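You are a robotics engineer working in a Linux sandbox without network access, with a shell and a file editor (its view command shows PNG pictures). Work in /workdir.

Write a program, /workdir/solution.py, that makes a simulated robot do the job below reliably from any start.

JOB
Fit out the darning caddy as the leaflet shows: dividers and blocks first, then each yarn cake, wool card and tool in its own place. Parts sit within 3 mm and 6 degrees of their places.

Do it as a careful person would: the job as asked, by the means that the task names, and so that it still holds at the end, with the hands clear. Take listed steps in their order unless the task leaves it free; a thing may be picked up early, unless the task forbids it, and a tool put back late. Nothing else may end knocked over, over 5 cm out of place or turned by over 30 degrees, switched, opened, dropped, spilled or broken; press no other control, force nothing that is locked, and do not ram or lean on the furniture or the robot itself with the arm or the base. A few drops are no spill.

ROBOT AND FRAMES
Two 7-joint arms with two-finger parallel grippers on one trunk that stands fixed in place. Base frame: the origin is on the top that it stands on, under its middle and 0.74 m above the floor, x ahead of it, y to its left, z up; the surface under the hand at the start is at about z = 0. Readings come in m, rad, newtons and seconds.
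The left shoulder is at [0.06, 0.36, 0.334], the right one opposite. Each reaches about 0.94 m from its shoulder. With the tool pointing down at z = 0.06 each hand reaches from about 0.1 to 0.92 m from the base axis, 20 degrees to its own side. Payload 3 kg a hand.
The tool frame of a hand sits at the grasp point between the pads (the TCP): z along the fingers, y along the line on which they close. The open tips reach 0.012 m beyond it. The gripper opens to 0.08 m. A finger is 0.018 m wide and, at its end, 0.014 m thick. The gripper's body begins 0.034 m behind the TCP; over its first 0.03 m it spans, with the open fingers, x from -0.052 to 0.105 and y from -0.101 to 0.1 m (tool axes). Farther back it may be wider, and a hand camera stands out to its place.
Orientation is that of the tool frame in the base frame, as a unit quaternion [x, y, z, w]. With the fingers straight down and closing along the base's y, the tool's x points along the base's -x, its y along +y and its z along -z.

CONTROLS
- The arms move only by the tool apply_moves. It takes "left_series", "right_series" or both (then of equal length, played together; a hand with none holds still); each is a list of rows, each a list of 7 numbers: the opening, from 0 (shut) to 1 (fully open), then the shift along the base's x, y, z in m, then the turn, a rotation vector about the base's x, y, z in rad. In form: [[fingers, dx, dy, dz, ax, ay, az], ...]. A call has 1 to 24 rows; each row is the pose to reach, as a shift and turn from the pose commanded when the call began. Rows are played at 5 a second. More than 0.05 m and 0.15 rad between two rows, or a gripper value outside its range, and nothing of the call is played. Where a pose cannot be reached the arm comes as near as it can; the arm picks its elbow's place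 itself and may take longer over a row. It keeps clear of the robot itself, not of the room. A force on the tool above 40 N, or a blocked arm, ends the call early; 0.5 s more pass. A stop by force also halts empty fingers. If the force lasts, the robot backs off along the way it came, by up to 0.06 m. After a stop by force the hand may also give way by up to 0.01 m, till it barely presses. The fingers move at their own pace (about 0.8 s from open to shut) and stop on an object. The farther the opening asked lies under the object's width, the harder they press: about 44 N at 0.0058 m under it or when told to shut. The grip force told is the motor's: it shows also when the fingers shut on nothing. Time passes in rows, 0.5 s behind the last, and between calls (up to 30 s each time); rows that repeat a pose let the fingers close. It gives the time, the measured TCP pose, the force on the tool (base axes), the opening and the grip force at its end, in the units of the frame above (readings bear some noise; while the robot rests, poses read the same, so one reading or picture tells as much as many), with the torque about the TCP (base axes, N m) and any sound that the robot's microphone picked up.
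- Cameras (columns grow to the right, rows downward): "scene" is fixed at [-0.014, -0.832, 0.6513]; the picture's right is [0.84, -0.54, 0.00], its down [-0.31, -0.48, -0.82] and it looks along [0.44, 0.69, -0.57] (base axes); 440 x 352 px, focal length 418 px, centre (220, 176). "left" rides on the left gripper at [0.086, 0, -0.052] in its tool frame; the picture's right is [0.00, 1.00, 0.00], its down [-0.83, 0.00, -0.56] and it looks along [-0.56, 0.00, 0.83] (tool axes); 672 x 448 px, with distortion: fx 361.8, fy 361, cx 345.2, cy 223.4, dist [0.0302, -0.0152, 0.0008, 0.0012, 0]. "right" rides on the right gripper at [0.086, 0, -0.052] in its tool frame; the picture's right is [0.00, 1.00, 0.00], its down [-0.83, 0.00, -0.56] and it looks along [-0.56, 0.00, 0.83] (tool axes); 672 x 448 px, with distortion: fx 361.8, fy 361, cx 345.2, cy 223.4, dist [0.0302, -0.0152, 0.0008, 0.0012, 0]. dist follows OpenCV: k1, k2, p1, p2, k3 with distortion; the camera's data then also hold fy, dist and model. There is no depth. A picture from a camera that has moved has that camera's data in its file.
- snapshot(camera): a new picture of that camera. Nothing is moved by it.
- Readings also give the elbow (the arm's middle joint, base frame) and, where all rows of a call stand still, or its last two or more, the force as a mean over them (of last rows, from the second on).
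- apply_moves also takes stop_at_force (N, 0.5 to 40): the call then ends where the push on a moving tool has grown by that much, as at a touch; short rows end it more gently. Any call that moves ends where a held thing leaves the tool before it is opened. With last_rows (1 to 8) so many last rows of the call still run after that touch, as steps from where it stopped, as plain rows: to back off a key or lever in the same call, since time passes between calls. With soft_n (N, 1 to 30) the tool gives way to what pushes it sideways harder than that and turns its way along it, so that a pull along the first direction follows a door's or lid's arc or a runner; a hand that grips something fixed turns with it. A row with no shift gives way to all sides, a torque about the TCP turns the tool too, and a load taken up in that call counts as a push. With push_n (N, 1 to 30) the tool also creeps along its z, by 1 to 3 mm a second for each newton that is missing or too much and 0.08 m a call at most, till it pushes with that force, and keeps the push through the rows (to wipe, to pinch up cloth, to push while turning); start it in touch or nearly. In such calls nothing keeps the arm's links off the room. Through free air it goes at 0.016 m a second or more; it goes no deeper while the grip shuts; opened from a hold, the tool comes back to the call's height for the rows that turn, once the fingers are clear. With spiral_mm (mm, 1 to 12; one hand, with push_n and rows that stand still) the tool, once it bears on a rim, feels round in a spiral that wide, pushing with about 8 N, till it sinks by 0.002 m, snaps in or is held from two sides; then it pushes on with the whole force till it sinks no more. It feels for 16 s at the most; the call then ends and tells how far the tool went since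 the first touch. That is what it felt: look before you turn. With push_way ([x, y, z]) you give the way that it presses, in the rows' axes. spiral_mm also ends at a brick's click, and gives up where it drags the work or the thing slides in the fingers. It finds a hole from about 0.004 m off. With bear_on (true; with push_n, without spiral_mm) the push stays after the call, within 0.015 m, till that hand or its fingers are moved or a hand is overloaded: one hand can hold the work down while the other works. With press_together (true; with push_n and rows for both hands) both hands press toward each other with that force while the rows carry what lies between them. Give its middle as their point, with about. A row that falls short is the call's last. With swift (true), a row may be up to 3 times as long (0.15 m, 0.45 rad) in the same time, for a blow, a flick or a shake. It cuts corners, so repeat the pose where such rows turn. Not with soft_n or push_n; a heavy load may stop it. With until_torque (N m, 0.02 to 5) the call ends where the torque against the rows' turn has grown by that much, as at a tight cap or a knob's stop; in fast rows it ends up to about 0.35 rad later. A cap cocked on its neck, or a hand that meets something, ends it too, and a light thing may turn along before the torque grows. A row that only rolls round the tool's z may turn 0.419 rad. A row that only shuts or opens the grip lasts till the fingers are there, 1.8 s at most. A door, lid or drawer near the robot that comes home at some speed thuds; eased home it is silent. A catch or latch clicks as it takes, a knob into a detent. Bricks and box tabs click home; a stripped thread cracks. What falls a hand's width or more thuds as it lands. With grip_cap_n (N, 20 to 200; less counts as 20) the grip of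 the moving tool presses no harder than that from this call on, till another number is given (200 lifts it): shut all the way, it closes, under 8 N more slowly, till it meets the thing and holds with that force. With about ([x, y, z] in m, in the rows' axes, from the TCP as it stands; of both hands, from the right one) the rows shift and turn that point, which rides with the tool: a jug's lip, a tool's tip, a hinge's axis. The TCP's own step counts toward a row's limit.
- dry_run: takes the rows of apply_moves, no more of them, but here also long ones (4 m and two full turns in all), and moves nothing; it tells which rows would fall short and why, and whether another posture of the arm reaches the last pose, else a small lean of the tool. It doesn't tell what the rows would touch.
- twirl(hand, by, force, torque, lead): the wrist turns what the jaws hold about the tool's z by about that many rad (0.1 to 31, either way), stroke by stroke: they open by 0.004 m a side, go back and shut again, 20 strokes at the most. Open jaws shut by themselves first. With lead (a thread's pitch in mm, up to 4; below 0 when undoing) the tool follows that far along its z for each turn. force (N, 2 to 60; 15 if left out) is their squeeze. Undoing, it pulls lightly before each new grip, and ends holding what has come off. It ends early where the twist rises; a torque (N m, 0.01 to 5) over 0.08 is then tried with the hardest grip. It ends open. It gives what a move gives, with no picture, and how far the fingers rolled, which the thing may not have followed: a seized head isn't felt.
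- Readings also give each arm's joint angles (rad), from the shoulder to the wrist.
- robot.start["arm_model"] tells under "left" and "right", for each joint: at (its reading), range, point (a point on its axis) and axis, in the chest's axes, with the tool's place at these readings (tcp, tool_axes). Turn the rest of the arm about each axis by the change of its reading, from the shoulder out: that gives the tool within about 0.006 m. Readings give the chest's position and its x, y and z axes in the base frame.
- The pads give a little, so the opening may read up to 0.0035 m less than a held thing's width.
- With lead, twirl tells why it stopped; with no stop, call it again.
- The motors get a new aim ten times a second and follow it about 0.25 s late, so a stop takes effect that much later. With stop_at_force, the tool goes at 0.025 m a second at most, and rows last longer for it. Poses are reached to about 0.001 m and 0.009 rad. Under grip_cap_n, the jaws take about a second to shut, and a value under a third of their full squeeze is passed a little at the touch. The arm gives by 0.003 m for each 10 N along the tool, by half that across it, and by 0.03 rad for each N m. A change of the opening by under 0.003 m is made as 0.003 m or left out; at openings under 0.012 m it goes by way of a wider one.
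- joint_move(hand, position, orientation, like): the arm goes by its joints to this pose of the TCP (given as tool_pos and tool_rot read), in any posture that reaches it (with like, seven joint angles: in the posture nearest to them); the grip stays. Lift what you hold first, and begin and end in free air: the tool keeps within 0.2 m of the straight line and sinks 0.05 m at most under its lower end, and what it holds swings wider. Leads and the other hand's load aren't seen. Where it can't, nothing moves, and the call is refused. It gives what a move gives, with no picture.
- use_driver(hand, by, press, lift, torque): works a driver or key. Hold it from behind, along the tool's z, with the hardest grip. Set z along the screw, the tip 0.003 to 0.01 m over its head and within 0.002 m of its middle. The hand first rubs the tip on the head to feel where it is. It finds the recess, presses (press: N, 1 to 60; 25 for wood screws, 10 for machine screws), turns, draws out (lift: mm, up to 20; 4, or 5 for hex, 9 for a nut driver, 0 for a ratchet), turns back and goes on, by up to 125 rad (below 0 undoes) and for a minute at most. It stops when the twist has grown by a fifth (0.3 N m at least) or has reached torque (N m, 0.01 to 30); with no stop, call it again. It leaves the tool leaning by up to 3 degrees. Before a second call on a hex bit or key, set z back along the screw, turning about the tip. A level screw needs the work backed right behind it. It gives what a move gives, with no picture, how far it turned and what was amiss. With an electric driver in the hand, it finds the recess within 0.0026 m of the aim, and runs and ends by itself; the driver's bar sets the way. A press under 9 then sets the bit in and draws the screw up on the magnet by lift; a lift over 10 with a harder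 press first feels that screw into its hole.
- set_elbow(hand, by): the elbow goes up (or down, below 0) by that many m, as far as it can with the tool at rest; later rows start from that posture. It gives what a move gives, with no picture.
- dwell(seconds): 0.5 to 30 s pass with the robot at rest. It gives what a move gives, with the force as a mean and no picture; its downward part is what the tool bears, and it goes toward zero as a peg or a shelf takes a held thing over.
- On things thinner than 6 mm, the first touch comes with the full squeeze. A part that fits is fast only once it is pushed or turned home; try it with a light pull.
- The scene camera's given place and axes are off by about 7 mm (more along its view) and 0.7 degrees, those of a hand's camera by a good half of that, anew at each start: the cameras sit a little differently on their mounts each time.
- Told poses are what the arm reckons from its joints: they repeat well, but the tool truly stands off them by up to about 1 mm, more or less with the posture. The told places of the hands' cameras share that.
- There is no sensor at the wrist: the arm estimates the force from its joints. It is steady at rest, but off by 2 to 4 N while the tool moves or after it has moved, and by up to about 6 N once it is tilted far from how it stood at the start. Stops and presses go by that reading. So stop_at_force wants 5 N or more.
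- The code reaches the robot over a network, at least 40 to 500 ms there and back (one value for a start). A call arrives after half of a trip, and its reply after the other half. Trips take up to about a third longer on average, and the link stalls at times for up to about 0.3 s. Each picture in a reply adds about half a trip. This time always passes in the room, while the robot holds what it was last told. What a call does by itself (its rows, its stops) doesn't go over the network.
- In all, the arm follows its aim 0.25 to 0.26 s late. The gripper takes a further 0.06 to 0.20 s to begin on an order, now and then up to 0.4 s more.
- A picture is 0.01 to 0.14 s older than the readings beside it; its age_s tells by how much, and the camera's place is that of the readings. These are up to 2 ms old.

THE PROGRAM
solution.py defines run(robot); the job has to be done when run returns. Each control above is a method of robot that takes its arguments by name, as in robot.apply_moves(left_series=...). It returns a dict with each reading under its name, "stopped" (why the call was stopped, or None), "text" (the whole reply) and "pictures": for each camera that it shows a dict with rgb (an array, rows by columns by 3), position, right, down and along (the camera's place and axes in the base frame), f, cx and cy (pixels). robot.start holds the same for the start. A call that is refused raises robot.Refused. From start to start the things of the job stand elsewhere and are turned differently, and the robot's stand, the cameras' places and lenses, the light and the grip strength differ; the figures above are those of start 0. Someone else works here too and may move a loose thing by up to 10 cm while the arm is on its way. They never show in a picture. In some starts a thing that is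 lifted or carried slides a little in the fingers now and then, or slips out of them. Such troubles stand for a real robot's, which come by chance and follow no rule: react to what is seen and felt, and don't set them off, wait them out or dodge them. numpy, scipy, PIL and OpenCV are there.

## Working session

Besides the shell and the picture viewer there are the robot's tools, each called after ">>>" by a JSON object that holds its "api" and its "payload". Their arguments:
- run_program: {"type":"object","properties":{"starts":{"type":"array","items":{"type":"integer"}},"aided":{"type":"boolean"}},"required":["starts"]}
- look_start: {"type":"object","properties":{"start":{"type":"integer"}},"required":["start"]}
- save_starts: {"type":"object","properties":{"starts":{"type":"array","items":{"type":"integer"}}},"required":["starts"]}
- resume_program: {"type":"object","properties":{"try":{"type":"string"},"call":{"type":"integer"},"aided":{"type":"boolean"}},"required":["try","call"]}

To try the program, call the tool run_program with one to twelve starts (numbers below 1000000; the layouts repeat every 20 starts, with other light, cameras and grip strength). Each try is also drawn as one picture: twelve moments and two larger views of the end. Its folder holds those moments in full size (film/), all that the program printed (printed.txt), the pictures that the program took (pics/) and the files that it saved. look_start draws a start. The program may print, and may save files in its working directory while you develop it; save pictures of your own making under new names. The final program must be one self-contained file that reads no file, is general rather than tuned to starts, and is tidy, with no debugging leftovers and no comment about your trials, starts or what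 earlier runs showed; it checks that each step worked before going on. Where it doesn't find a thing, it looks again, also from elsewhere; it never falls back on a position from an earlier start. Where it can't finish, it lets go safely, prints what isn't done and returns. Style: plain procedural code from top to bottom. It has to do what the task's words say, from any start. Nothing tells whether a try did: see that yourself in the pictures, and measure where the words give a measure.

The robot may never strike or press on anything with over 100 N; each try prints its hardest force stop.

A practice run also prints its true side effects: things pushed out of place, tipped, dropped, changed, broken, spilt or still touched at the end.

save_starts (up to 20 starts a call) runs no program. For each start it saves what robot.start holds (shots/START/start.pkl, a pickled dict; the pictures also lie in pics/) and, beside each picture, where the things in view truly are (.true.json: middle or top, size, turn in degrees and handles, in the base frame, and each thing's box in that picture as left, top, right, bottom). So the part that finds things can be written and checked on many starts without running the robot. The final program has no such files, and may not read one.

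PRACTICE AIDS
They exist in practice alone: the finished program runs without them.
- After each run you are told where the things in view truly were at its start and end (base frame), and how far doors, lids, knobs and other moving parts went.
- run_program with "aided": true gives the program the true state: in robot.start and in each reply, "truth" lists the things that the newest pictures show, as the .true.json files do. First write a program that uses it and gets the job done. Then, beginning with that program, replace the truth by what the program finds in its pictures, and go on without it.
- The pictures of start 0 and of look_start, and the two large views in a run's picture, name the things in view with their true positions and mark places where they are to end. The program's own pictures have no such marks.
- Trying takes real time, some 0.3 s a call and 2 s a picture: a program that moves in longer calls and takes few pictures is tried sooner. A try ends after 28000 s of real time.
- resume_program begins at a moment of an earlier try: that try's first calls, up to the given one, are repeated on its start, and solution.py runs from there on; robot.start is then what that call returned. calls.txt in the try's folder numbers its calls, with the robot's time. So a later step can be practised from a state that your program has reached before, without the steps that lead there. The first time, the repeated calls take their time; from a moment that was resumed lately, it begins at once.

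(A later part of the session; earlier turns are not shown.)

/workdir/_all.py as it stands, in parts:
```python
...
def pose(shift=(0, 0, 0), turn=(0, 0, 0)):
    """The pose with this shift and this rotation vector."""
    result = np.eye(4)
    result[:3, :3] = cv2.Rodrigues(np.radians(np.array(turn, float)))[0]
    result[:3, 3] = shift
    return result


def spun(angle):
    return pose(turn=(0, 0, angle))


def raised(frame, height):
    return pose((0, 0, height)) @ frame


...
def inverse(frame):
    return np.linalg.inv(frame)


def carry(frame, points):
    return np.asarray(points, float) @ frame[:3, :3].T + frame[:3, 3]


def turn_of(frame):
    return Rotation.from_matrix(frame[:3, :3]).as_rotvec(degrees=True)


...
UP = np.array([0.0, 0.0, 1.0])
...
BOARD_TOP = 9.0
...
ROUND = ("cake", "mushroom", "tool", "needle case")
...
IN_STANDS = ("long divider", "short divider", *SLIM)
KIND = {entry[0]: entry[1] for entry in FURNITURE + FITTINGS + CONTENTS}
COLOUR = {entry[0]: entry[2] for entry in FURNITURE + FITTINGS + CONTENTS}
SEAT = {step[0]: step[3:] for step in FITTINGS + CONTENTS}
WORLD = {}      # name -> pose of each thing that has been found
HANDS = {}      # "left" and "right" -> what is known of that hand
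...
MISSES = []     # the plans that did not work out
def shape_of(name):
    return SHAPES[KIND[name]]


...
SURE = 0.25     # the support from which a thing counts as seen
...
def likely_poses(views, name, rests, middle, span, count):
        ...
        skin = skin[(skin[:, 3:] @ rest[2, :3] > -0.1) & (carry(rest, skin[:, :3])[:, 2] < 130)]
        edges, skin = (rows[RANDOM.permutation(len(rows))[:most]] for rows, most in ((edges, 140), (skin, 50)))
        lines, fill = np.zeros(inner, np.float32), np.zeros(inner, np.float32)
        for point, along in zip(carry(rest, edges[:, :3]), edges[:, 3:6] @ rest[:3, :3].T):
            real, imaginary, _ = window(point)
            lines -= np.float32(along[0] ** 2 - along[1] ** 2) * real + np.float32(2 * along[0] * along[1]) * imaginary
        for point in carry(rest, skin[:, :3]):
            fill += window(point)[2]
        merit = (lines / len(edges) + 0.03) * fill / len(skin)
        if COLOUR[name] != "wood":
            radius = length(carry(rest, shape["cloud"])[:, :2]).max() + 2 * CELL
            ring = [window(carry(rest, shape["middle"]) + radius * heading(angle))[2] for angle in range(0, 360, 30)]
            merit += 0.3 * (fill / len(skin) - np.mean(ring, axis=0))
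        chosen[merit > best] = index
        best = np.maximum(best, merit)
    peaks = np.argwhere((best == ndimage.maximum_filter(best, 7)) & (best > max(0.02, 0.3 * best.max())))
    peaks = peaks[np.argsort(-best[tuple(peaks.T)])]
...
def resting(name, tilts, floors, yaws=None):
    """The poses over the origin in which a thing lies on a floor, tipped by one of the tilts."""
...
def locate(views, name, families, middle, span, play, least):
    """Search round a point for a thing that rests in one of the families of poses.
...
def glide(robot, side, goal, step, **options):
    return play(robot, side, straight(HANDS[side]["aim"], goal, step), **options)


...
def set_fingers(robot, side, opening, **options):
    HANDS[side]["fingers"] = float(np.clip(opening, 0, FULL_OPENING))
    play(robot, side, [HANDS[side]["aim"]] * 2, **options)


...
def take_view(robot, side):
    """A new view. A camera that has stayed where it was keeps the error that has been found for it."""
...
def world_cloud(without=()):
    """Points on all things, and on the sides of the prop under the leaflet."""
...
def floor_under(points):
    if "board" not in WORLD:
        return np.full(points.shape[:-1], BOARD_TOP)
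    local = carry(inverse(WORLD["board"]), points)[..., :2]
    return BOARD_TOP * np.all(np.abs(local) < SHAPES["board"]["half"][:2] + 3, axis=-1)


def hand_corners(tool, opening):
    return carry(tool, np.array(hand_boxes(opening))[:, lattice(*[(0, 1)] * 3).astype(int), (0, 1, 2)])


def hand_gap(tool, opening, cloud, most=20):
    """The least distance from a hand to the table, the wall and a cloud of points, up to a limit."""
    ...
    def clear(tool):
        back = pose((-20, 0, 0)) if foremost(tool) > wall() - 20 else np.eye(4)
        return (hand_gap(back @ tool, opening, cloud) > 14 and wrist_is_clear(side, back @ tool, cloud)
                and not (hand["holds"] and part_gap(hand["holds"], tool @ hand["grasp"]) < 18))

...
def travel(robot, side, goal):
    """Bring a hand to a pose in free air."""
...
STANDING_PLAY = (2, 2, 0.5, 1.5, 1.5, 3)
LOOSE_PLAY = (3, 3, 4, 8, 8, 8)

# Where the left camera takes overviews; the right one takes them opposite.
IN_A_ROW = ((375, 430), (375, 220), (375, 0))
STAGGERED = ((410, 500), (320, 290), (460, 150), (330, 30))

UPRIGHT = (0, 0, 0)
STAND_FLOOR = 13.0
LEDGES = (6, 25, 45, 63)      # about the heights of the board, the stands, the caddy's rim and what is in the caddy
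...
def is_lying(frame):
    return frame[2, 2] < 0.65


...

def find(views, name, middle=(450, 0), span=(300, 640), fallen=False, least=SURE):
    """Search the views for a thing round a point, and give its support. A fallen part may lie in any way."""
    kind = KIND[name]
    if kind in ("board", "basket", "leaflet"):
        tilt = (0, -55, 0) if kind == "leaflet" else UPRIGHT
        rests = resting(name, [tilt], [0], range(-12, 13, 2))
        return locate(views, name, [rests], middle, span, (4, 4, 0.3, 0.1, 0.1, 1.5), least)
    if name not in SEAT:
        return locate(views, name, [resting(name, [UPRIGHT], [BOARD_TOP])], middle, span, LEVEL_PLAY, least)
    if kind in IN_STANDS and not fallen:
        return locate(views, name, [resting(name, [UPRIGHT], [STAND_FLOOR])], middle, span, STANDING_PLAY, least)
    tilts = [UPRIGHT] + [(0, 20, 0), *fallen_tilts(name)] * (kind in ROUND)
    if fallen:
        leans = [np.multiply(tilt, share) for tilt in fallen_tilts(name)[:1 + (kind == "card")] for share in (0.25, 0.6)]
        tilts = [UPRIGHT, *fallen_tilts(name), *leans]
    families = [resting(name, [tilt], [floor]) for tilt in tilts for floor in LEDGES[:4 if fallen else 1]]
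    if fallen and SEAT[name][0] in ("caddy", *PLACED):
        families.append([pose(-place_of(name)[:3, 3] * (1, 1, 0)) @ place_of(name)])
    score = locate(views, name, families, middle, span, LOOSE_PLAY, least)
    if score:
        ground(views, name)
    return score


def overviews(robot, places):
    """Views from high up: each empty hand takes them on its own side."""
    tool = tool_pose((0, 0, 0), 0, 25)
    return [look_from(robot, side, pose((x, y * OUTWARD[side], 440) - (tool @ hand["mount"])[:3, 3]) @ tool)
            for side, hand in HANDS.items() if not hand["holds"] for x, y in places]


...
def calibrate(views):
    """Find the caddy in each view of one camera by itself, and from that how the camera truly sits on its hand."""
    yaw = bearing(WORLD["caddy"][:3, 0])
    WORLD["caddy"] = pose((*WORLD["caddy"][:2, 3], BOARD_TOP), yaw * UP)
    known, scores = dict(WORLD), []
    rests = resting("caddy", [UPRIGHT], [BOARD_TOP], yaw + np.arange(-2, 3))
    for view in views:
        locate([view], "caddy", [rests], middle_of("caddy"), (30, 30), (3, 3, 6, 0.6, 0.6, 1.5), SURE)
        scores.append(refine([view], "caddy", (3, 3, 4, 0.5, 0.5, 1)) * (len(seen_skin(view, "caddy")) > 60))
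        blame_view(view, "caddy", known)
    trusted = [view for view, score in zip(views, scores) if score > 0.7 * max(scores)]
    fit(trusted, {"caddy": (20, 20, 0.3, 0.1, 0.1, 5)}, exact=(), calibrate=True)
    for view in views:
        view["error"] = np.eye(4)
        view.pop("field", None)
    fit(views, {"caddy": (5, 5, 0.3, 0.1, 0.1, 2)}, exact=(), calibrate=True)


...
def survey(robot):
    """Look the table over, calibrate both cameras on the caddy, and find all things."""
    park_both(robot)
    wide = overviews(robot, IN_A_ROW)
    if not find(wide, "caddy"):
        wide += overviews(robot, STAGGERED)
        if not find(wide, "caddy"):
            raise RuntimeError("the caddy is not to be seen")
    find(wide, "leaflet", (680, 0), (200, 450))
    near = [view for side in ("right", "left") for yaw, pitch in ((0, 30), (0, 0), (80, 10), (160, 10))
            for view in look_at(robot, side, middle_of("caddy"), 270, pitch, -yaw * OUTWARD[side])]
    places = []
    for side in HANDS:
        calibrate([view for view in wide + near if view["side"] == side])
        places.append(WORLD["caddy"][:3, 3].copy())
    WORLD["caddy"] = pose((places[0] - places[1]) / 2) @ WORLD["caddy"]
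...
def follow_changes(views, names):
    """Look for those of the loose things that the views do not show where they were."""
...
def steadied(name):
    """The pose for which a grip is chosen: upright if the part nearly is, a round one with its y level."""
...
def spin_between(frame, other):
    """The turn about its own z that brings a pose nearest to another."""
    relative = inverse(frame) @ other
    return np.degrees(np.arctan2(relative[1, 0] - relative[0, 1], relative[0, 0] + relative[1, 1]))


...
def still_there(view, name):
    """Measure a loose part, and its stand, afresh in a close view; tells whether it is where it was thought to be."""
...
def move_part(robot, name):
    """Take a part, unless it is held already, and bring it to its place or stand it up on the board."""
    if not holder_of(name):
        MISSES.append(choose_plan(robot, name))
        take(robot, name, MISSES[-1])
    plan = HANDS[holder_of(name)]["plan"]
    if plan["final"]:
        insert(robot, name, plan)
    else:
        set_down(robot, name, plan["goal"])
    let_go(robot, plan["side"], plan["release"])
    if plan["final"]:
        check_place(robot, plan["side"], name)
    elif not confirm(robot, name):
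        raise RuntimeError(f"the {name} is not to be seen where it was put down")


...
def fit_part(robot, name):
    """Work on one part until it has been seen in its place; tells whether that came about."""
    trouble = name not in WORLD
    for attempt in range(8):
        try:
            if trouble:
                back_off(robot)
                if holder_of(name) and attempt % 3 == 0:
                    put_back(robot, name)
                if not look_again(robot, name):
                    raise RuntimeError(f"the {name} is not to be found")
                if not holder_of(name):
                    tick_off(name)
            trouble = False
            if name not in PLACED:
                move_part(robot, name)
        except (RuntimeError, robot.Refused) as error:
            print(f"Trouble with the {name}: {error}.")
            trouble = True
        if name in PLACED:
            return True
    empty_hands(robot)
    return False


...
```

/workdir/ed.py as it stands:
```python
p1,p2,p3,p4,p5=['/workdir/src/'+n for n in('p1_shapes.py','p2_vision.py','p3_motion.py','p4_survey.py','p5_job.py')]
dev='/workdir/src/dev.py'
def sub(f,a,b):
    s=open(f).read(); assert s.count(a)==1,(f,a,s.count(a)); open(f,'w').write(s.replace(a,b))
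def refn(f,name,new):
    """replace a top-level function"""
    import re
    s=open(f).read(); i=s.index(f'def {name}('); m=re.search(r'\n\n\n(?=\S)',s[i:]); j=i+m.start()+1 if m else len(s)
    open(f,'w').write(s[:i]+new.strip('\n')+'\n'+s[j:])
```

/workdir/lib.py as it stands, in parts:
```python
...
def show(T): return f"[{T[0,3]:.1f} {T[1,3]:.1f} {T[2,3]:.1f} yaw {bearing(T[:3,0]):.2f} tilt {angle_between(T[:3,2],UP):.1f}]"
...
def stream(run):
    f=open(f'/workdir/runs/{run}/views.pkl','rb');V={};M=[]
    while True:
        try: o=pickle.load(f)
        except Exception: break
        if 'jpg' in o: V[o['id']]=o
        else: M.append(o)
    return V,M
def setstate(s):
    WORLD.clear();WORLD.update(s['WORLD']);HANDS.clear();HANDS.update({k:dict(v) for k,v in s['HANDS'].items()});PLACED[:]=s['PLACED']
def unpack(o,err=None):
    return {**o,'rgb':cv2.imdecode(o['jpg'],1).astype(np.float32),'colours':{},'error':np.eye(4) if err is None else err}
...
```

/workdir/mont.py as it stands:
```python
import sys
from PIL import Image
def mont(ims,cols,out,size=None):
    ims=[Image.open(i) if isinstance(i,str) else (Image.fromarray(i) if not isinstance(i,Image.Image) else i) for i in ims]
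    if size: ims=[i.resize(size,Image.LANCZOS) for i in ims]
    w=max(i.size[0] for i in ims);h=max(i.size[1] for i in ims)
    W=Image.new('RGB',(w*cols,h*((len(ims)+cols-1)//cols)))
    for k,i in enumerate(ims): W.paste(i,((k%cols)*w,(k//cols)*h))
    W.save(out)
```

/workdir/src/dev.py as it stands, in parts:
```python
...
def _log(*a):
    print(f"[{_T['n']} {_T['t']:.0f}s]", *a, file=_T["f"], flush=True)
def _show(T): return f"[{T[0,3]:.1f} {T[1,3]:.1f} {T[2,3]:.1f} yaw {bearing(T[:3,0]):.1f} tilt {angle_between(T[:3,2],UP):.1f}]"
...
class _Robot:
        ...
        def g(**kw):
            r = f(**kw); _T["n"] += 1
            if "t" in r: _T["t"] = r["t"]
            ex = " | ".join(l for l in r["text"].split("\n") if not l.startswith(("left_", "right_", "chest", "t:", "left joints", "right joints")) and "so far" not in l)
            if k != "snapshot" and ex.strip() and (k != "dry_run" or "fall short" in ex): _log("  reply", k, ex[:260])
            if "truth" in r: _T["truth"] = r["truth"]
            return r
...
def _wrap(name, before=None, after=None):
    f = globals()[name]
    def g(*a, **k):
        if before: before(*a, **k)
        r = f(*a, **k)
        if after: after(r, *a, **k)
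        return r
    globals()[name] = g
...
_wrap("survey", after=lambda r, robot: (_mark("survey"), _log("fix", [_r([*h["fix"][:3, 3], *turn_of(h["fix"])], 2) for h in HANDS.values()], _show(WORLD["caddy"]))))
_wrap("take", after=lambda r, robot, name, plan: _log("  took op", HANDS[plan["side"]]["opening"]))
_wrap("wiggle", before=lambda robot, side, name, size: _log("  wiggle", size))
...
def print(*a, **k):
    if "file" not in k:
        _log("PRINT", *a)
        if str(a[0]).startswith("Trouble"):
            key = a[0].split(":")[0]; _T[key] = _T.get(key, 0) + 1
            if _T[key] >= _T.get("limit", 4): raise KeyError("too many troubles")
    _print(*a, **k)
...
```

```bash
cd /workdir && head -40 runs/028_start104/trace.txt | cut -c1-200; grep -n "PART mushroom" -A30 runs/028_start128/trace.txt | cut -c1-250; python3 tr.py 028_start106 028_start123 028_start101 028_start102 028_start107 028_start114 | sed 's/[0-9]* [0-9]*s NOTE both \[\[[^]]*\], \[[^]]*\]\]/P/g' | cut -c1-600 | grep -v "| P [LR] c[^W!<\[]*$"
```

```text
[2 10s]   joints [[-0.4, -0.5, -0.4], [-0.3, -0.5, -0.4]]
[22 45s]   find caddy True [415.3 572.5 8.8 yaw -90.1 tilt 0.0] 0.55 v 0 6
[22 45s]   find leaflet True [575.6 14.4 1.7 yaw -0.1 tilt 55.0] 0.41 v 0 6
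[23 45s]   reply dry_run right hand would fall short: row 17 (row 17: the arm is stretched; short by 0.024 m and 5.463 rad; another posture of the arm reaches the last pose)
[24 45s]   reply dry_run right hand would fall short: row 18 (row 18: the arm is stretched; short by 0.028 m and 5.62 rad; another posture of the arm reaches the last pose)
[25 45s]   reply dry_run right hand would fall short: row 16, 17, 18, 19, 20 (row 16: the arm would meet the other arm; short by 0.012 m and 0.087 rad; another posture of the arm reaches the last pose
[41 71s]   find leaflet True [565.1 9.8 1.7 yaw 0.2 tilt 55.0] 0.47 v 0 6
[41 71s]   find board True [383.8 24.8 1.1 yaw 0.1 tilt 0.2] 0.41 v 0 6
[41 71s]   find card stand True [342.7 -215.2 8.9 yaw 0.1 tilt 0.1] 0.60 v 0 6
[41 71s]   find tool stand True [303.2 12.9 9.0 yaw 0.1 tilt 0.0] 0.60 v 0 6
[41 71s]   find basket True [354.1 622.8 0.1 yaw -0.8 tilt 0.0] 0.43 v 0 6
[41 71s]   find slotted block True [486.2 61.0 8.9 yaw 0.1 tilt 0.0] 0.70 v 0 10
[41 71s]   find drilled block True [469.6 -1.0 15.8 yaw -89.2 tilt 0.2] 0.58 v 0 10
[41 71s]   find rack True [327.7 301.5 8.5 yaw -1.9 tilt 0.0] 0.52 v 0 10
[41 71s]   find long divider True [365.9 301.1 13.0 yaw -89.5 tilt 0.5] 0.68 v 0 6
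[41 71s]   find long divider True [451.8 -232.3 6.9 yaw -90.2 tilt 10.3] 0.75 v 0 6
[53 117s]   find long divider False   v 10 3
[53 117s] NOTE confirm long divider False   
[53 117s]   find left short divider True [366.7 324.0 13.1 yaw -89.8 tilt 0.5] 0.67 v 0 6
[53 117s]   find left short divider True [365.4 323.5 9.0 yaw -91.0 tilt 0.0] 0.70 v 0 6
[66 168s]   find left short divider False   v 13 3
[93 218s]   find left short divider True [365.7 328.6 2.6 yaw -91.0 tilt 1.2] 0.75 v 0 14
[93 218s]   find right short divider True [291.5 299.6 13.0 yaw 90.0 tilt 0.5] 0.66 v 0 6
[93 218s]   find right short divider True [285.9 302.5 6.0 yaw 90.2 tilt 8.6] 0.68 v 0 6
[107 272s]   find right short divider False   v 24 3
[133 317s]   find right short divider True [328.9 302.6 9.0 yaw -90.5 tilt 0.1] 0.73 v 0 14
[133 317s]   find teal cake True [408.1 447.0 -4.7 yaw -89.2 tilt 1.8] 0.87 v 0 6
[133 317s]   find red cake True [491.8 -79.9 16.0 yaw -27.0 tilt 2.4] 0.53 v 0 6
[133 317s]   find red cake True [491.7 -80.1 15.6 yaw -178.3 tilt 2.2] 0.53 v 0 6
[161 397s]   find red cake False   v 0 14
[173 443s]   find red cake False   v 43 3
[173 443s] NOTE confirm red cake False   
[173 443s]   find yellow cake True [496.9 260.2 0.9 yaw -117.8 tilt 1.9] 0.76 v 0 6
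[173 443s]   find mushroom True [344.5 -405.4 15.1 yaw -1.2 tilt 0.6] 0.74 v 0 6
[173 443s]   find green card True [476.3 -228.9 13.0 yaw -90.5 tilt 3.3] 0.37 v 0 6
[173 443s]   find green card True [475.6 -230.4 20.6 yaw -91.3 tilt 5.0] 0.45 v 0 6
[186 493s]   find green card False   v 46 3
[201 522s]   find green card False   v 49 3
[228 570s]   find green card True [475.1 -229.1 19.7 yaw -90.8 tilt 4.1] 0.47 v 0 14
[240 616s]   find green card False   v 60 3
141:[374 654s] PART mushroom
142-[375 654s]   reply dry_run right hand would fall short: row 4, 5, 6, 7, 8, 9, 10, 11, 12 (row 4: joint 2, 7 at its end (1 is at the shoulder); short by 0.018 m and 0.785 rad; another posture of the arm reaches the last pose)
143-[377 654s] PLAN mushroom [453.0 -412.5 24.5 yaw 86.4 tilt 100.4] right cost 2.2 open 43.0 rel 33.0 drop 0 final False grip [3.8, 0.0, 61.3] pitch 75 take [409.0, -16.0, 17.0, 61.0, -0.0, -25.0] leave [344.0, 6.0, 70.0, -111.0, 0.0, 75.0]
144-[380 691s]   still mushroom True [452.7 -413.6 26.3 yaw 87.4 tilt 102.3] v109 s=0.69
145-[380 691s] PRINT Trouble with the mushroom: there is no room for the fingers round the mushroom.
146-[410 743s]   find mushroom True [451.8 -413.2 27.1 yaw 88.7 tilt 102.8] 0.84 v 110 8
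147-[422 768s]   find mushroom True [453.0 -412.6 24.2 yaw 84.8 tilt 100.5] 0.85 v 118 3
148-[422 768s] NOTE confirm mushroom True [453.0, -454.0, 17.0] tilt 101 
149-[422 768s] NOTE again mushroom True [453.0, -454.0, 17.0] tilt 101 
150-[423 768s]   reply dry_run right hand would fall short: row 3, 4, 5, 6, 7, 8, 9, 10, 11, 12 (row 3: joint 2, 7 at its end (1 is at the shoulder); short by 0.006 m and 1.745 rad; another posture of the arm reaches the last pose)
151-[424 768s]   reply dry_run right hand would fall short: row 3, 4, 5, 6, 7, 8, 9, 10, 11, 12 (row 3: joint 2, 7 at its end (1 is at the shoulder); short by 0.007 m and 1.676 rad; another posture of the arm reaches the last pose)
152-[426 768s]   reply dry_run right hand would fall short: row 15, 16, 17, 18, 19, 20 (row 15: joint 2, 7 at its end (1 is at the shoulder); short by 0.012 m and 1.606 rad; another posture of the arm reaches the last pose)
153-[428 768s]   reply dry_run right hand would fall short: row 15 (row 15: the arm would meet the robot's body; short by 0.038 m and 3.595 rad; another posture of the arm reaches the last pose)
154-[430 768s] PLAN mushroom [453.0 -412.6 24.2 yaw 84.8 tilt 100.5] right cost 3.5 open 43.0 rel 33.0 drop 0 final False grip [4.3, 0.0, 61.2] pitch 75 take [409.0, -16.0, 17.0, 61.0, 0.0, -26.0] leave [567.0, 37.0, 73.0, 38.0, 0.0, 60.0]
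155-[433 804s]   still mushroom True [452.8 -413.2 26.5 yaw 83.2 tilt 102.3] v121 s=0.74
156-[433 804s] PRINT Trouble with the mushroom: there is no room for the fingers round the mushroom.
157-[461 851s]   find mushroom True [452.0 -413.4 26.6 yaw 85.0 tilt 103.1] 0.85 v 122 8
158-[473 876s]   find mushroom True [453.0 -412.3 24.8 yaw 90.0 tilt 100.4] 0.85 v 130 3
159-[473 876s] NOTE confirm mushroom True [453.0, -454.0, 17.0] tilt 100 
160-[473 876s] NOTE again mushroom True [453.0, -454.0, 17.0] tilt 100 
161-[474 876s]   reply dry_run right hand would fall short: row 3, 4, 5, 6, 7, 8, 9, 10, 11, 12 (row 3: joint 2, 7 at its end (1 is at the shoulder); short by 0.006 m and 1.745 rad; another posture of the arm reaches the last pose)
162-[475 876s]   reply dry_run right hand would fall short: row 3, 4, 5, 6, 7, 8, 9, 10, 11, 12 (row 3: joint 2, 7 at its end (1 is at the shoulder); short by 0.007 m and 1.676 rad; another posture of the arm reaches the last pose)
163-[477 876s]   reply dry_run right hand would fall short: row 15, 16, 17, 18, 19, 20 (row 15: joint 2, 7 at its end (1 is at the shoulder); short by 0.012 m and 1.606 rad; another posture of the arm reaches the last pose)
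164-[479 876s]   reply dry_run right hand would fall short: row 15 (row 15: the arm would meet the robot's body; short by 0.038 m and 3.595 rad; another posture of the arm reaches the last pose)
165-[481 876s]   reply dry_run right hand would fall short: row 16, 17, 18, 19, 20 (row 16: joint 2, 4 at its end (1 is at the shoulder); short by 0.037 m and 3.752 rad; another posture of the arm reaches the last pose)
166-[483 876s] PLAN mushroom [453.0 -412.3 24.8 yaw 90.0 tilt 100.4] right cost 4.4 open 43.0 rel 33.0 drop 0 final False grip [3.5, 0.0, 61.3] pitch 75 take [409.0, -16.0, 17.0, 61.0, 0.0, -25.0] leave [567.0, 37.0, 73.0, 38.0, 0.0, 60.0]
167-[486 913s]   still mushroom True [452.7 -413.7 26.2 yaw 91.0 tilt 102.0] v133 s=0.75
168-[486 913s] PRINT Trouble with the mushroom: there is no room for the fingers round the mushroom.
169-[514 959s]   find mushroom True [452.0 -413.3 26.6 yaw 83.0 tilt 102.9] 0.84 v 134 8
170-[526 984s]   find mushroom True [453.1 -412.5 24.1 yaw 73.3 tilt 100.1] 0.85 v 142 3
171-[526 984s] NOTE confirm mushroom True [453.0, -454.0, 17.0] tilt 100 
== 028_start106
95 left short divider | R c2.2 53/1.1 33/0.8 33/1.0 33/1.0 32/0.6 28/0.4 0/0.7
144 right short divider | R c1.8 53/1.9 33/0.8 33/0.6 33/0.9 33/0.6 27/0.5 -0/0.6
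658 needle case | L c2.0 47/0.8 28/0.3 23/0.1 -1/0.1 P 
   !700 All parts are in their places.
   700 1351s END cpu 303 MB 284
== 028_start123
   find basket True [366.2 652.7 0.0 yaw 0.2 tilt 0.0] 0.33 v 0 6
70 long divider | L c2.2 p10 54/1.3 33/0.8 33/1.4 33/1.3 33/0.4 27/0.3 0/0.6
381 mushroom | L c4.5 p135 tilt103.7 REGRASP 
   !388 there is no room for the fingers round the mushroom.
   <mushroom True [600.7 -203.2 23.9 yaw 171.1 tilt 102.9] 0.76> <mushroom True [599.2 -202.8 28.0 yaw 176.9 tilt 104.2] 0.78> 428 830s NOTE confirm mushroom True [640.0, -206.0, 18.0] tilt 104  428 830s NOTE again mushroom True [640.0, -206.0, 18.0] tilt 104  R c5.0 p125 tilt104.2 REGRASP <mushroom True [454.4 258.5 38.9 yaw 175.1 tilt 103.7] 0.83> 466 928s NOTE confirm mushroom True [490.0, 238.0, 29.0] tilt 104  L c3.3 p70 tilt103.7 REGRASP <mushroom True [520.9 384.3 9.0 yaw -2.1 tilt 0.0] 0.61> 500 1020s NOTE confirm mushroom True [521.0, 384.0, 51.0] tilt 0  L c0.2 44/2.0 25/0.6 18/0.6 1
616 blue card | R c4.4 d12 43/2.5 23/0.8 23/0.8 22/0.9 23/0.1 17/0.2 0/2.5
700 crochet hook | R c0.4 46/0.3 30/0.8 28/0.5 28/0.5 29/1.0 23/0.3 1/0.4
783 needle case | R c1.3 47/0.5 29/0.8 29/0.5 29/0.6 30/0.8 23/0.8 -0/0.3 P 
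   !833 All parts are in their places.
   833 1591s END cpu 519 MB 287
== 028_start101
95 left short divider | R c2.2 54/0.7 33/0.7 33/0.8 33/0.7 34/1.3 27/0.8 0/0.6
144 right short divider | R c1.8 53/2.4 33/0.7 33/0.8 34/0.8 32/1.3 27/0.8 0/0.5
309 red cake | L c2.3 G[1.7,0.6,0.9][1.6,-5.6,0.1]s0.70 48/2.2 28/0.6 22/0.6 -1/2.1
613 loom pick | R c2.3 p30 48/3.2 29/0.4 22/0.4(s0.21) 1/0.6
651 needle case | L c2.1 48/1.4 30/0.6 29/0.1 23/0.3 -0/0.7 P 
   !698 All parts are in their places.
   698 1316s END cpu 313 MB 282
== 028_start102
609 loom pick | R c2.3 p30 48/1.1 29/0.1 23/0.1(s0.21) 1/0.4
647 needle case | L c2.0 48/2.6 29/0.5 29/0.4 23/0.1 -1/0.6 P 
   !693 All parts are in their places.
   693 1256s END cpu 296 MB 283
== 028_start107
104 left short divider | R c2.2 G[-0.9,-2.2,-5.5][-0.6,0.2,0.3]s0.78 47/3.0 33/0.8 33/1.1 33/0.6 33/0.1 27/0.8 0/0.5
   [212 stopped in row 7 (left hand): the held thing left the tool; the commanded pose is now the measured one]
   
   !212 the slotted block slipped out of the fingers.
   <slotted block True [417.6 55.3 8.8 yaw -0.2 tilt 0.1] 0.95> <slotted block True [418.5 56.0 9.0 yaw 179.8 tilt 0.0] 0.96> 258 490s NOTE confirm slotted block True [418.0, 56.0, 31.0] tilt 0  258 490s NOTE again slotted block True [418.0, 56.0, 31.0] tilt 0  L c1.2 72/0.8 53/0.7 47/0.7 1/0.9
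489 mushroom | R c0.2 44/2.4 25/0.9 24/0.8 25/1.1 24/0.3 18/0.6 1/1.4
759 loom pick | R c2.3 p30 47/0.5 29/0.7 29/0.1 23/0.2(s0.23) 1/0.6
801 needle case | L c2.0 47/1.9 28/1.3 29/0.2 23/0.5 -1/0.2 P 
   !848 All parts are in their places.
   848 1594s END cpu 337 MB 284
== 028_start114
162 right short divider | R c2.0 
   [173 right hand out of reach, approached as far as the arm can: row 1 (row 1: the arm would meet the robot's body; short by 0.005 m and 0.0 rad)]
   53/2.1 33/0.8 33/0.7 33/0.3 27/0.4 0/0.5
369 yellow cake | P L c1.0 p90 tilt88.4 REGRASP <yellow cake True [450.8 271.3 33.5 yaw 73.0 tilt 92.1] 0.84> 406 963s NOTE confirm yellow cake True [438.0, 292.0, 33.0] tilt 92  L c1.9 p65 tilt92.1 REGRASP <yellow cake True [437.4 408.1 9.0 yaw -91.2 tilt 0.0] 0.93> 440 1058s NOTE confirm yellow cake True [437.0, 408.0, 33.0] tilt 0  L c0.9 49/0.8 28/0.6 19/0.7 -0/0.4
474 mushroom | R c0.6 tilt23.1 42/2.8 24/0.4 18/0.5 1/0.8
772 needle case | L c1.6 47/1.1 28/0.6 30/0.5 29/0.6 29/0.4 23/0.6 -1/0.7 P 
   !827 All parts are in their places.
   827 1906s END cpu 411 MB 309
```

```bash
cd /workdir && cat > t8.py <<'E'
from lib import *
for run,vid in (('028_start128',109),('028_start123',None)):
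    V,M=stream(run)
    vid=vid or next(m['ids'][0] for m in M if m['tag']=='still mushroom')
    b=V[vid]['before']; plan=b['MISSES'][-1]; name='mushroom'
    for st in (b,next(m for m in M if m['ids']==[vid])):
        setstate(st); start=plan['start']
        target = steadied(name) @ spun(spin_between(steadied(name), start)) @ plan["grip"]
        c=hand_corners(target,plan['opening']); g=c[...,2]-floor_under(c); i=np.unravel_index(g.argmin(),g.shape)
        print(show(WORLD[name]),WORLD[name][:3,2],'tool',show(target),target[:3,1],'gap',hand_gap(target,plan['opening'],world_cloud([name])),'floor',g.min(),i,c[i],'board',show(WORLD['board']))
        print({o:round(hand_gap(raised(target,0),plan['opening'],carry(WORLD[o],shape_of(o)['cloud'])),1) for o in WORLD if o not in ('board',name) and hand_gap(target,plan['opening'],carry(WORLD[o],shape_of(o)['cloud']))<min(g.min(),20)-0.01})
E
python3 t8.py; cat > t7.py <<'E'
from lib import *
import sys
for run in sys.argv[1:]:
    V,M=stream(run); setstate(V[5]['before']); views=[unpack(V[i]) for i in range(6)]
    res=[]
    for vs in (views,views[:3],views[3:],views[2:3],views[5:6]):
        WORLD.clear(); t=time.time(); s=find(vs,'caddy'); res.append(f"{s:.2f} {WORLD['caddy'][:2,3].round() if s else ''}")
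    print(run,' | '.join(res))
E
python3 t7.py 028_start104 028_start106 027_start108
```

```text
[453.0 -412.5 24.5 yaw 86.41 tilt 100.4] [ 0.   -0.98 -0.18] tool [453.1 -473.5 17.2 yaw -89.89 tilt 154.6] [-1. -0. -0.] gap 2.483380596687093 floor 2.483380596687093 (np.int64(3), np.int64(7)) [ 435.33 -583.88    2.48] board [384.3 69.0 -0.6 yaw 0.10 tilt 0.2]
{}
[452.7 -413.6 26.3 yaw 87.42 tilt 102.3] [ 0.01 -0.98 -0.21] tool [453.0 -474.3 16.9 yaw -89.68 tilt 152.7] [-1.   -0.01 -0.  ] gap -1.4671599255336005 floor -1.4671599255336005 (np.int64(3), np.int64(7)) [ 435.57 -584.14   -1.47] board [384.3 69.0 -0.6 yaw 0.10 tilt 0.2]
{}
[599.4 -202.9 27.7 yaw -168.47 tilt 103.7] [ 0.97 -0.08 -0.24] tool [607.2 -203.5 25.8 yaw -4.50 tilt 148.7] [-0.08 -1.    0.  ] gap 1.766844029837003 floor 10.882086561419863 (np.int64(6), np.int64(1)) [ 609.32 -157.5    10.88] board [383.7 69.7 -1.9 yaw -0.01 tilt 0.1]
{'leaflet': np.float64(1.8)}
[600.6 -200.5 25.5 yaw -160.50 tilt 100.3] [ 0.98 -0.07 -0.18] tool [608.4 -201.1 24.1 yaw -4.39 tilt 145.3] [-0.08 -1.   -0.  ] gap -0.8893870496748093 floor 9.052955668774025 (np.int64(9), np.int64(3)) [ 604.36 -246.89    9.05] board [383.7 69.7 -1.9 yaw -0.01 tilt 0.1]
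{'leaflet': np.float64(-0.7)}
028_start104 0.56 [415. 573.] | 0.66 [345.   8.] | 0.70 [352.  29.] | 0.74 [346.  18.] | 0.70 [352.  29.]
028_start106 0.71 [308. -30.] | 0.92 [302. -23.] | 0.92 [308. -31.] | 0.95 [301. -22.] | 0.57 [310. -28.]
027_start108 0.73 [353.  64.] | 0.92 [353.  63.] | 0.77 [354.  74.] | 0.69 [354.  60.] | 0.70 [355.  74.]
```

```bash
cd /workdir && cat > t7.py <<'E'
from lib import *
import sys
for run in sys.argv[1:]:
    V,M=stream(run); setstate(V[5]['before']); views=[unpack(V[i]) for i in range(6)]
    res=[]
    for vs in (views[:3],views[3:]):
        WORLD.clear(); t=time.time(); rests=resting('caddy',[UPRIGHT],[BOARD_TOP])
        s=locate(vs,'caddy',[rests],(450,0),(300,640),(3,3,6,0.6,0.6,1.5),0.1); p=WORLD['caddy'][:3,3].round()
        WORLD['tmp']=WORLD.pop('caddy'); KIND['tmp']='caddy'; COLOUR['tmp']='wood'
        s2=locate(vs,'caddy',[rests],(450,0),(300,640),(3,3,6,0.6,0.6,1.5),0.1)
        res.append(f"{s:.2f} {p} next {s2:.2f} {WORLD['caddy'][:2,3].round() if s2 else ''}")
    print(run,' | '.join(res),flush=True)
E
nproc; ls -d runs/02[4578]_* | sed 's/runs\///' | xargs -n 8 -P 4 python3 t7.py 2>&1 | cut -c1-150
```

```text
2
024_start15 0.93 [364. -25.  13.] next 0.47 [360. 616.] | 0.93 [359. -32.  12.] next 0.23 [495. -15.]
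027_start100 0.94 [351. -78.   4.] next 0.22 [486. -94.] | 0.86 [353. -76.   4.] next 0.34 [ 453. -613.]
025_start0 0.85 [350. -84.  16.] next 0.46 [441. 573.] | 0.94 [355. -79.  10.] next 0.32 [ 625. -438.]
028_start101 0.93 [306. -33.  18.] next 0.48 [397. 547.] | 0.94 [307. -29.  12.] next 0.41 [ 630. -342.]
027_start103 0.93 [347.  74.   9.] next 0.52 [336. 630.] | 0.93 [355.  68.   9.] next 0.28 [489.  86.]
025_start1 0.94 [305. -38.  14.] next 0.42 [357. 609.] | 0.74 [308. -32.  16.] next 0.38 [ 417. -578.]
024_start16 0.93 [353.  17.   7.] next 0.53 [442. 563.] | 0.92 [359.  20.   9.] next 0.43 [ 335. -528.]
028_start102 0.95 [301. -31.  10.] next 0.51 [351. 536.] | 0.93 [301. -31.   5.] next 0.35 [ 601. -309.]
024_start18 0.92 [358. -80.   7.] next 0.44 [581. 541.] | 0.93 [353. -86.  10.] next 0.27 [ 487. -111.]
027_start105 0.91 [304. -27.  15.] next 0.38 [307. 613.] | 0.76 [301. -33.   3.] next 0.35 [ 573. -312.]
025_start10 0.92 [353.  73.   1.] next 0.48 [416. 630.] | 0.93 [357.  67.   4.] next 0.39 [ 424. -638.]
028_start104 0.94 [347.  15.  18.] next 0.54 [412. 573.] | 0.92 [354.  27.  15.] next 0.38 [ 343. -525.]
024_start24 0.94 [355.  17.  10.] next 0.58 [419. 575.] | 0.91 [353.  21.  15.] next 0.40 [ 631. -291.]
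027_start106 0.92 [302. -22.  12.] next 0.43 [351. 620.] | 0.91 [308. -30.   3.] next 0.39 [ 417. -569.]
025_start11 0.92 [351.  69.   6.] next 0.51 [416. 589.] | 0.94 [353.  70.  11.] next 0.45 [628. -82.]
028_start106 0.92 [302. -22.  12.] next 0.46 [375. 569.] | 0.92 [308. -30.   3.] next 0.38 [ 579. -346.]
024_start27 0.92 [308. -27.   9.] next 0.42 [382. 628.] | 0.91 [300. -31.   9.] next 0.39 [ 583. -334.]
027_start108 0.91 [352.  63.   2.] next 0.49 [434. 639.] | 0.92 [356.  72.  16.] next 0.26 [ 637. -267.]
025_start13 0.94 [350.  19.  17.] next 0.55 [442. 604.] | 0.91 [352.  17.  12.] next 0.41 [ 344. -529.]
028_start107 0.93 [302. -30.   5.] next 0.43 [378. 586.] | 0.88 [306. -31.  15.] next 0.33 [ 630. -344.]
027_start111 0.93 [351.  68.   7.] next 0.48 [350. 627.] | 0.92 [356.  70.  14.] next 0.32 [ 454. -641.]
024_start59 0.93 [301. -28.  11.] next 0.44 [352. 528.] | 0.93 [299. -34.   5.] next 0.37 [ 565. -348.]
025_start2 0.94 [302. -29.  11.] next 0.49 [379. 586.] | 0.92 [304. -30.   2.] next 0.39 [ 626. -309.]
028_start114 0.91 [305.  16.   5.] next 0.47 [354. 577.] | 0.93 [309.  13.  10.] next 0.45 [ 300. -538.]
024_start63 0.89 [347.  67.  14.] next 0.45 [437. 639.] | 0.73 [353.  74.  13.] next 0.23 [ 623. -262.]
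027_start112 0.93 [353.  18.  10.] next 0.53 [417. 538.] | 0.88 [354.  25.  13.] next 0.41 [ 341. -522.]
025_start4 0.89 [353.  24.   9.] next 0.52 [418. 582.] | 0.93 [359.  14.   8.] next 0.45 [ 457. -533.]
028_start123 0.92 [355.  68.   4.] next 0.51 [338. 627.] | 0.92 [358.  68.  10.] next 0.44 [491.  74.]
024_start74 0.94 [307.  20.   5.] next 0.51 [358. 589.] | 0.94 [306.  23.   3.] next 0.35 [ 574. -290.]
027_start118 0.94 [355. -74.  11.] next 0.44 [442. 507.] | 0.94 [354. -80.   4.] next 0.33 [ 616. -374.]
025_start9 0.93 [352.  18.   8.] next 0.59 [409. 572.] | 0.91 [359.   9.   3.] next 0.40 [ 348. -536.]
028_start128 0.93 [351.  72.  15.] next 0.51 [416. 629.] | 0.91 [353.  70.   8.] next 0.30 [ 450. -621.]
```

```bash
cd /workdir && python3 - <<'E'
from ed import *
sub(p2,'''merit = (lines / len(edges) + 0.03) * fill / len(skin)''','''merit = (lines / max(len(edges), 1) + 0.03) * fill / len(skin)''')
sub(p4,'''def overviews(robot, places):''','''def find_caddy(views):
    """Search the views of each camera by themselves, for the two do not agree before they are calibrated."""
    best = 0
    for side in HANDS:
        best = locate([view for view in views if view["side"] == side], "caddy",
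                      [resting("caddy", [UPRIGHT], [BOARD_TOP])], *TABLE, UNCALIBRATED_PLAY, max(best, 0.66)) or best
    return best


def overviews(robot, places):''')
sub(p4,'''LOOSE_PLAY = (3, 3, 4, 8, 8, 8)
''','''LOOSE_PLAY = (3, 3, 4, 8, 8, 8)
UNCALIBRATED_PLAY = (3, 3, 6, 0.6, 0.6, 1.5)
''')
sub(p4,'''UPRIGHT = (0, 0, 0)
''','''TABLE = ((450, 0), (300, 640))      # the middle of the area that is searched, and how far it spans from there
UPRIGHT = (0, 0, 0)
''')
sub(p4,'''def find(views, name, middle=(450, 0), span=(300, 640), fallen=False, least=SURE):''','''def find(views, name, middle=TABLE[0], span=TABLE[1], fallen=False, least=SURE):''')
sub(p4,'''(30, 30), (3, 3, 6, 0.6, 0.6, 1.5), SURE)''','''(30, 30), UNCALIBRATED_PLAY, SURE)''')
sub(p4,'''    if not find(wide, "caddy"):
        wide += overviews(robot, STAGGERED)
        if not find(wide, "caddy"):
''','''    if not find_caddy(wide):
        wide += overviews(robot, STAGGERED)
        if not find_caddy(wide):
''')
refn(p5,'take','''
def approach(robot, name, plan):
    """Look at a part from just above it; gives the hand's pose for taking it, or None if there is no room."""
    side, planned = plan["side"], plan["start"] @ plan["grip"]
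    HANDS[side]["fingers"] = max(plan["opening"], 30)
    travel(robot, side, raised(planned, 50))
    set_fingers(robot, side, plan["opening"])
    view = take_view(robot, side)
    if not still_there(view, name):
        raise RuntimeError(f"the {name} is not where it was")
    follow_changes([view], [other for other in SEAT if KIND[other] not in IN_STANDS])
    moved = steadied(name) @ spun(spin_between(steadied(name), plan["start"]) * (KIND[name] in ROUND)) @ plan["grip"]
    target = pose(moved[:3, 3], turn_of(moved @ inverse(planned)) * UP) @ pose(-planned[:3, 3]) @ planned
    return target if hand_gap(target, plan["opening"], world_cloud([name])) > 0.3 else None


def take(robot, name, plan, target):
    side, hand = plan["side"], HANDS[plan["side"]]
    glide(robot, side, raised(target, 30), 10)
    if not glide(robot, side, target, 4, stop_at_force=9):
        raise RuntimeError(f"the fingers met something on their way to the {name}")
    if KIND[name] in IN_STANDS and is_lying(WORLD[name]):
        glide(robot, side, raised(target, -4.5), 0.7, stop_at_force=5)
    set_fingers(robot, side, 0, grip_cap_n=30)
    if not plan["width"] - 3.5 < hand["opening"] < plan["width"] + 4 or hand["opening"] < 1:
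        raise RuntimeError(f"the fingers did not close on the {name}")
    hand.update(holds=name, width=plan["width"], grasp=inverse(plan["grip"]), plan=plan)
    WORLD[name] = hand["tool"] @ hand["grasp"]
    glide(robot, side, raised(hand["aim"], 30), 5)
''')
sub(p5,'''        take(robot, name, MISSES[-1])
''','''        target = approach(robot, name, MISSES[-1])
        if target is None:
            return
        take(robot, name, MISSES[-1], target)
''')
sub(p5,'for attempt in range(8):','for attempt in range(10):')
sub(dev,'''after=lambda r, robot, name, plan: _log("  took op"''','''after=lambda r, robot, name, plan, target: _log("  took op"''')
open(dev,'a').write('''_wrap("approach", after=lambda r, robot, name, plan: r is None and _log("NOTE no room"))
_wrap("find_caddy", after=lambda r, views: _log("  find caddy", bool(r), _show(WORLD["caddy"]) if r else "", f"{r:.2f}", "v"))
''')
E
cat > t7.py <<'E'
from lib import *
import sys
for run in sys.argv[1:]:
    V,M=stream(run); setstate(V[5]['before']); views=[unpack(V[i]) for i in range(6)]
    WORLD.clear(); print(run, find_caddy(views), show(WORLD['caddy']))
E
python3 t7.py 028_start104 024_start63; grep -n "PART right short" -A8 runs/028_start114/trace.txt | cut -c1-300; grep -n "^17[0-4] " runs/028_start114/calls.txt | cut -c1-300
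```

```text
028_start104 0.9375535809838857 [347.4 14.9 17.8 yaw -0.13 tilt 0.4]
024_start63 0.8925527248802569 [346.7 66.8 13.7 yaw -0.01 tilt 0.5]
61:[162 376s] PART right short divider
62-[166 387s] PLAN right short divider [249.5 309.7 13.0 yaw 90.0 tilt 0.2] right cost 2.0 open 28.0 rel 18.0 drop 0 final True grip [-17.0, 0.0, 32.0] pitch 0 take [680.0, 74.0, 45.0, -29.0, 0.0, 0.0] leave [436.0, 53.0, 49.0, 82.0, -0.0, -0.0]
63-[169 393s]   still right short divider True [249.4 310.3 12.9 yaw 89.9 tilt 0.0] v42 s=0.82
64-[173 404s]   reply apply_moves right hand out of reach, approached as far as the arm can: row 1 (row 1: the arm would meet the robot's body; short by 0.005 m and 0.0 rad)
65-[173 404s]   took op 3.6
66-[173 404s]   rim 30
67-[181 424s]   watcher [465.0, 83.0, 240.0] [-71.0, -0.0, -25.0]
68-[183 424s]   grasp v44 s=0.78 moved [2.5, 0.8, 0.8] [-0.2, 0.1, -0.1]
69-[183 424s]   meas v44 s=0.79 dx=2.14 dy=[0.52, 0.04] z=[53.4, 52.5] tilt=0.3 F=[0.8, 0.2, 0.4] lag=[-0.0, 0.0, 0.1] op=3.6 cad=[303.2, 19.5, 9.2],-0.09 gr=[-19.5, -1.0, 31.2]
170:170 397.6 s apply_moves
171:171 400.2 s apply_moves
172:172 402.8 s apply_moves
173:173 403.9 s apply_moves
174:174 409.4 s apply_moves
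```

```bash
cd /workdir && grep -H "not where it was" runs/*/trace.txt | cut -c1-140 | tail -30; ls runs | wc -l; cat j1.py m5.py | head -40
```

```text
runs/021_start40/trace.txt:[448 701s] PRINT Trouble with the pink card: the pink card is not where it was.
runs/022_start22/trace.txt:[115 208s] PRINT Trouble with the left short divider: the left short divider is not where it was.
runs/022_start22/trace.txt:[966 1770s] PRINT Trouble with the pink card: the pink card is not where it was.
runs/022_start22/trace.txt:[1056 1934s] PRINT Trouble with the pink card: the pink card is not where it was.
runs/022_start22/trace.txt:[1155 2108s] PRINT Trouble with the pink card: the pink card is not where it was.
runs/022_start22/trace.txt:[1257 2283s] PRINT Trouble with the pink card: the pink card is not where it was.
runs/022_start22/trace.txt:    raise RuntimeError(f"the {name} is not where it was")
runs/022_start22/trace.txt:RuntimeError: the pink card is not where it was
runs/022_start39/trace.txt:[403 767s] PRINT Trouble with the teal cake: the teal cake is not where it was.
runs/022_start39/trace.txt:[472 928s] PRINT Trouble with the teal cake: the teal cake is not where it was.
runs/022_start39/trace.txt:[541 1091s] PRINT Trouble with the teal cake: the teal cake is not where it was.
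runs/022_start39/trace.txt:[610 1253s] PRINT Trouble with the teal cake: the teal cake is not where it was.
runs/022_start39/trace.txt:[678 1431s] PRINT Trouble with the teal cake: the teal cake is not where it was.
runs/022_start39/trace.txt:    raise RuntimeError(f"the {name} is not where it was")
runs/022_start39/trace.txt:RuntimeError: the teal cake is not where it was
runs/023_start2/trace.txt:[188 446s] PRINT Trouble with the left short divider: the left short divider is not where it was.
runs/023_start40/trace.txt:[208 471s] PRINT Trouble with the left short divider: the left short divider is not where it was.
runs/023_start40/trace.txt:[246 568s] PRINT Trouble with the left short divider: the left short divider is not where it was.
runs/023_start40/trace.txt:[278 632s] PRINT Trouble with the left short divider: the left short divider is not where it was.
runs/023_start40/trace.txt:[317 716s] PRINT Trouble with the left short divider: the left short divider is not where it was.
runs/023_start40/trace.txt:    raise RuntimeError(f"the {name} is not where it was")
runs/023_start40/trace.txt:RuntimeError: the left short divider is not where it was
runs/024_start24/trace.txt:[98 204s] PRINT Trouble with the left short divider: the left short divider is not where it was.
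runs/024_start63/trace.txt:[576 1117s] PRINT Trouble with the pink card: the pink card is not where it was.
runs/025_start1/trace.txt:[158 359s] PRINT Trouble with the left short divider: the left short divider is not where it was.
runs/025_start11/trace.txt:[552 966s] PRINT Trouble with the blue card: the blue card is not where it was.
runs/025_start13/trace.txt:[98 189s] PRINT Trouble with the left short divider: the left short divider is not where it was.
runs/027_start112/trace.txt:[522 1041s] PRINT Trouble with the blue card: the blue card is not where it was.
runs/028_start104/trace.txt:[669 1638s] PRINT Trouble with the long divider: the long divider is not where it was.
runs/028_start104/trace.txt:[857 2045s] PRINT Trouble with the long divider: the long divider is not where it was.
98
def survey(robot):
    def J(tag, side="left"):
        r = robot.dwell(seconds=0.5); _log(tag, side, _r(r[side + "_joint angles"], 2), _r(1000 * np.array(r[side + "_elbow"]), 0), _r(1000 * np.array(r[side + "_tool_pos"]), 0))
    for side in sorted(HANDS, key=lambda side: -HANDS[side]["tool"][1, 3] * OUTWARD[side]):
        travel(robot, side, parking(side)); J("park", side)
    tool = tool_pose((0, 0, 0), 0, 25)
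    def over(side, places, fix=None):
        for x, y in places:
            travel(robot, side, pose((x, y * OUTWARD[side], 440) - (tool @ HANDS[side]["mount"])[:3, 3]) @ tool); J("over", side)
            if fix: fix(side)
    def elbow(side): note(robot.set_elbow(hand=side, by=0.3)); J("  elbow", side)
    def reset(side):
        h = HANDS[side]; b = np.radians(bearing(h["tool"][:3, 3] - SHOULDERS[side]))
        note(robot.joint_move(hand=side, position=list(h["aim"][:3, 3] / 1000), orientation=list(Rotation.from_matrix(h["aim"][:3, :3]).as_quat()), like=[float(-OUTWARD[side] * b), 0, 0, 2.0, 0, 1.1, 0])); J("  reset", side)
    for k in range(2):
        for side in ("left", "right"):
            over(side, STAGGERED)
            try: travel(robot, side, tool_pose((295, -290 * OUTWARD[side], 330), -112 * OUTWARD[side]))
            except RuntimeError as e: _log(str(e))
            J("cross", side); elbow(side); reset(side)
            travel(robot, side, parking(side)); J("park", side)
    over("left", STAGGERED, elbow); travel(robot, "left", parking("left")); J("park")
    over("left", STAGGERED); travel(robot, "left", parking("left")); J("park"); over("left", STAGGERED);  travel(robot, "left", parking("left")); J("park"); reset("left")
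    raise RuntimeError("test")
from m3 import *
def box(q): return boxe(-q['X'],q['X'],-q['Y'],q['Y'],0,q['H'],False),[((-q['X'],-q['Y'],0),(q['X'],q['Y'],q['H']))],place(q)
solve([v for v in V if v['name']=='tools'],box,dict(x=345,y=-220,z=9,yaw=0,X=26,Y=90,H=28),['x','y','yaw','X','Y','H'],cal,ks=(12,8,5,3,2,2))
solve([v for v in V if v['name']=='cards'],box,dict(x=475,y=-235,z=9,yaw=0,X=26,Y=95,H=24),['x','y','yaw','X','Y','H'],cal,ks=(8,5,3,2,2))
a=rectify(V[34],[0,0,0.06],(0,-1,0),(-820,-420),(200,640),s=1,ez=(1,0,0));b=rectify(V[35],[0,0,0.06],(0,-1,0),(-820,-420),(200,640),s=1,ez=(1,0,0))
c=rectify(V[41],[0,0,0.009],(0,-1,0),(-500,480),(160,600),s=1,ez=(1,0,0))
mont([np.hstack([a,b,c])],1,'v/m1.png')
```

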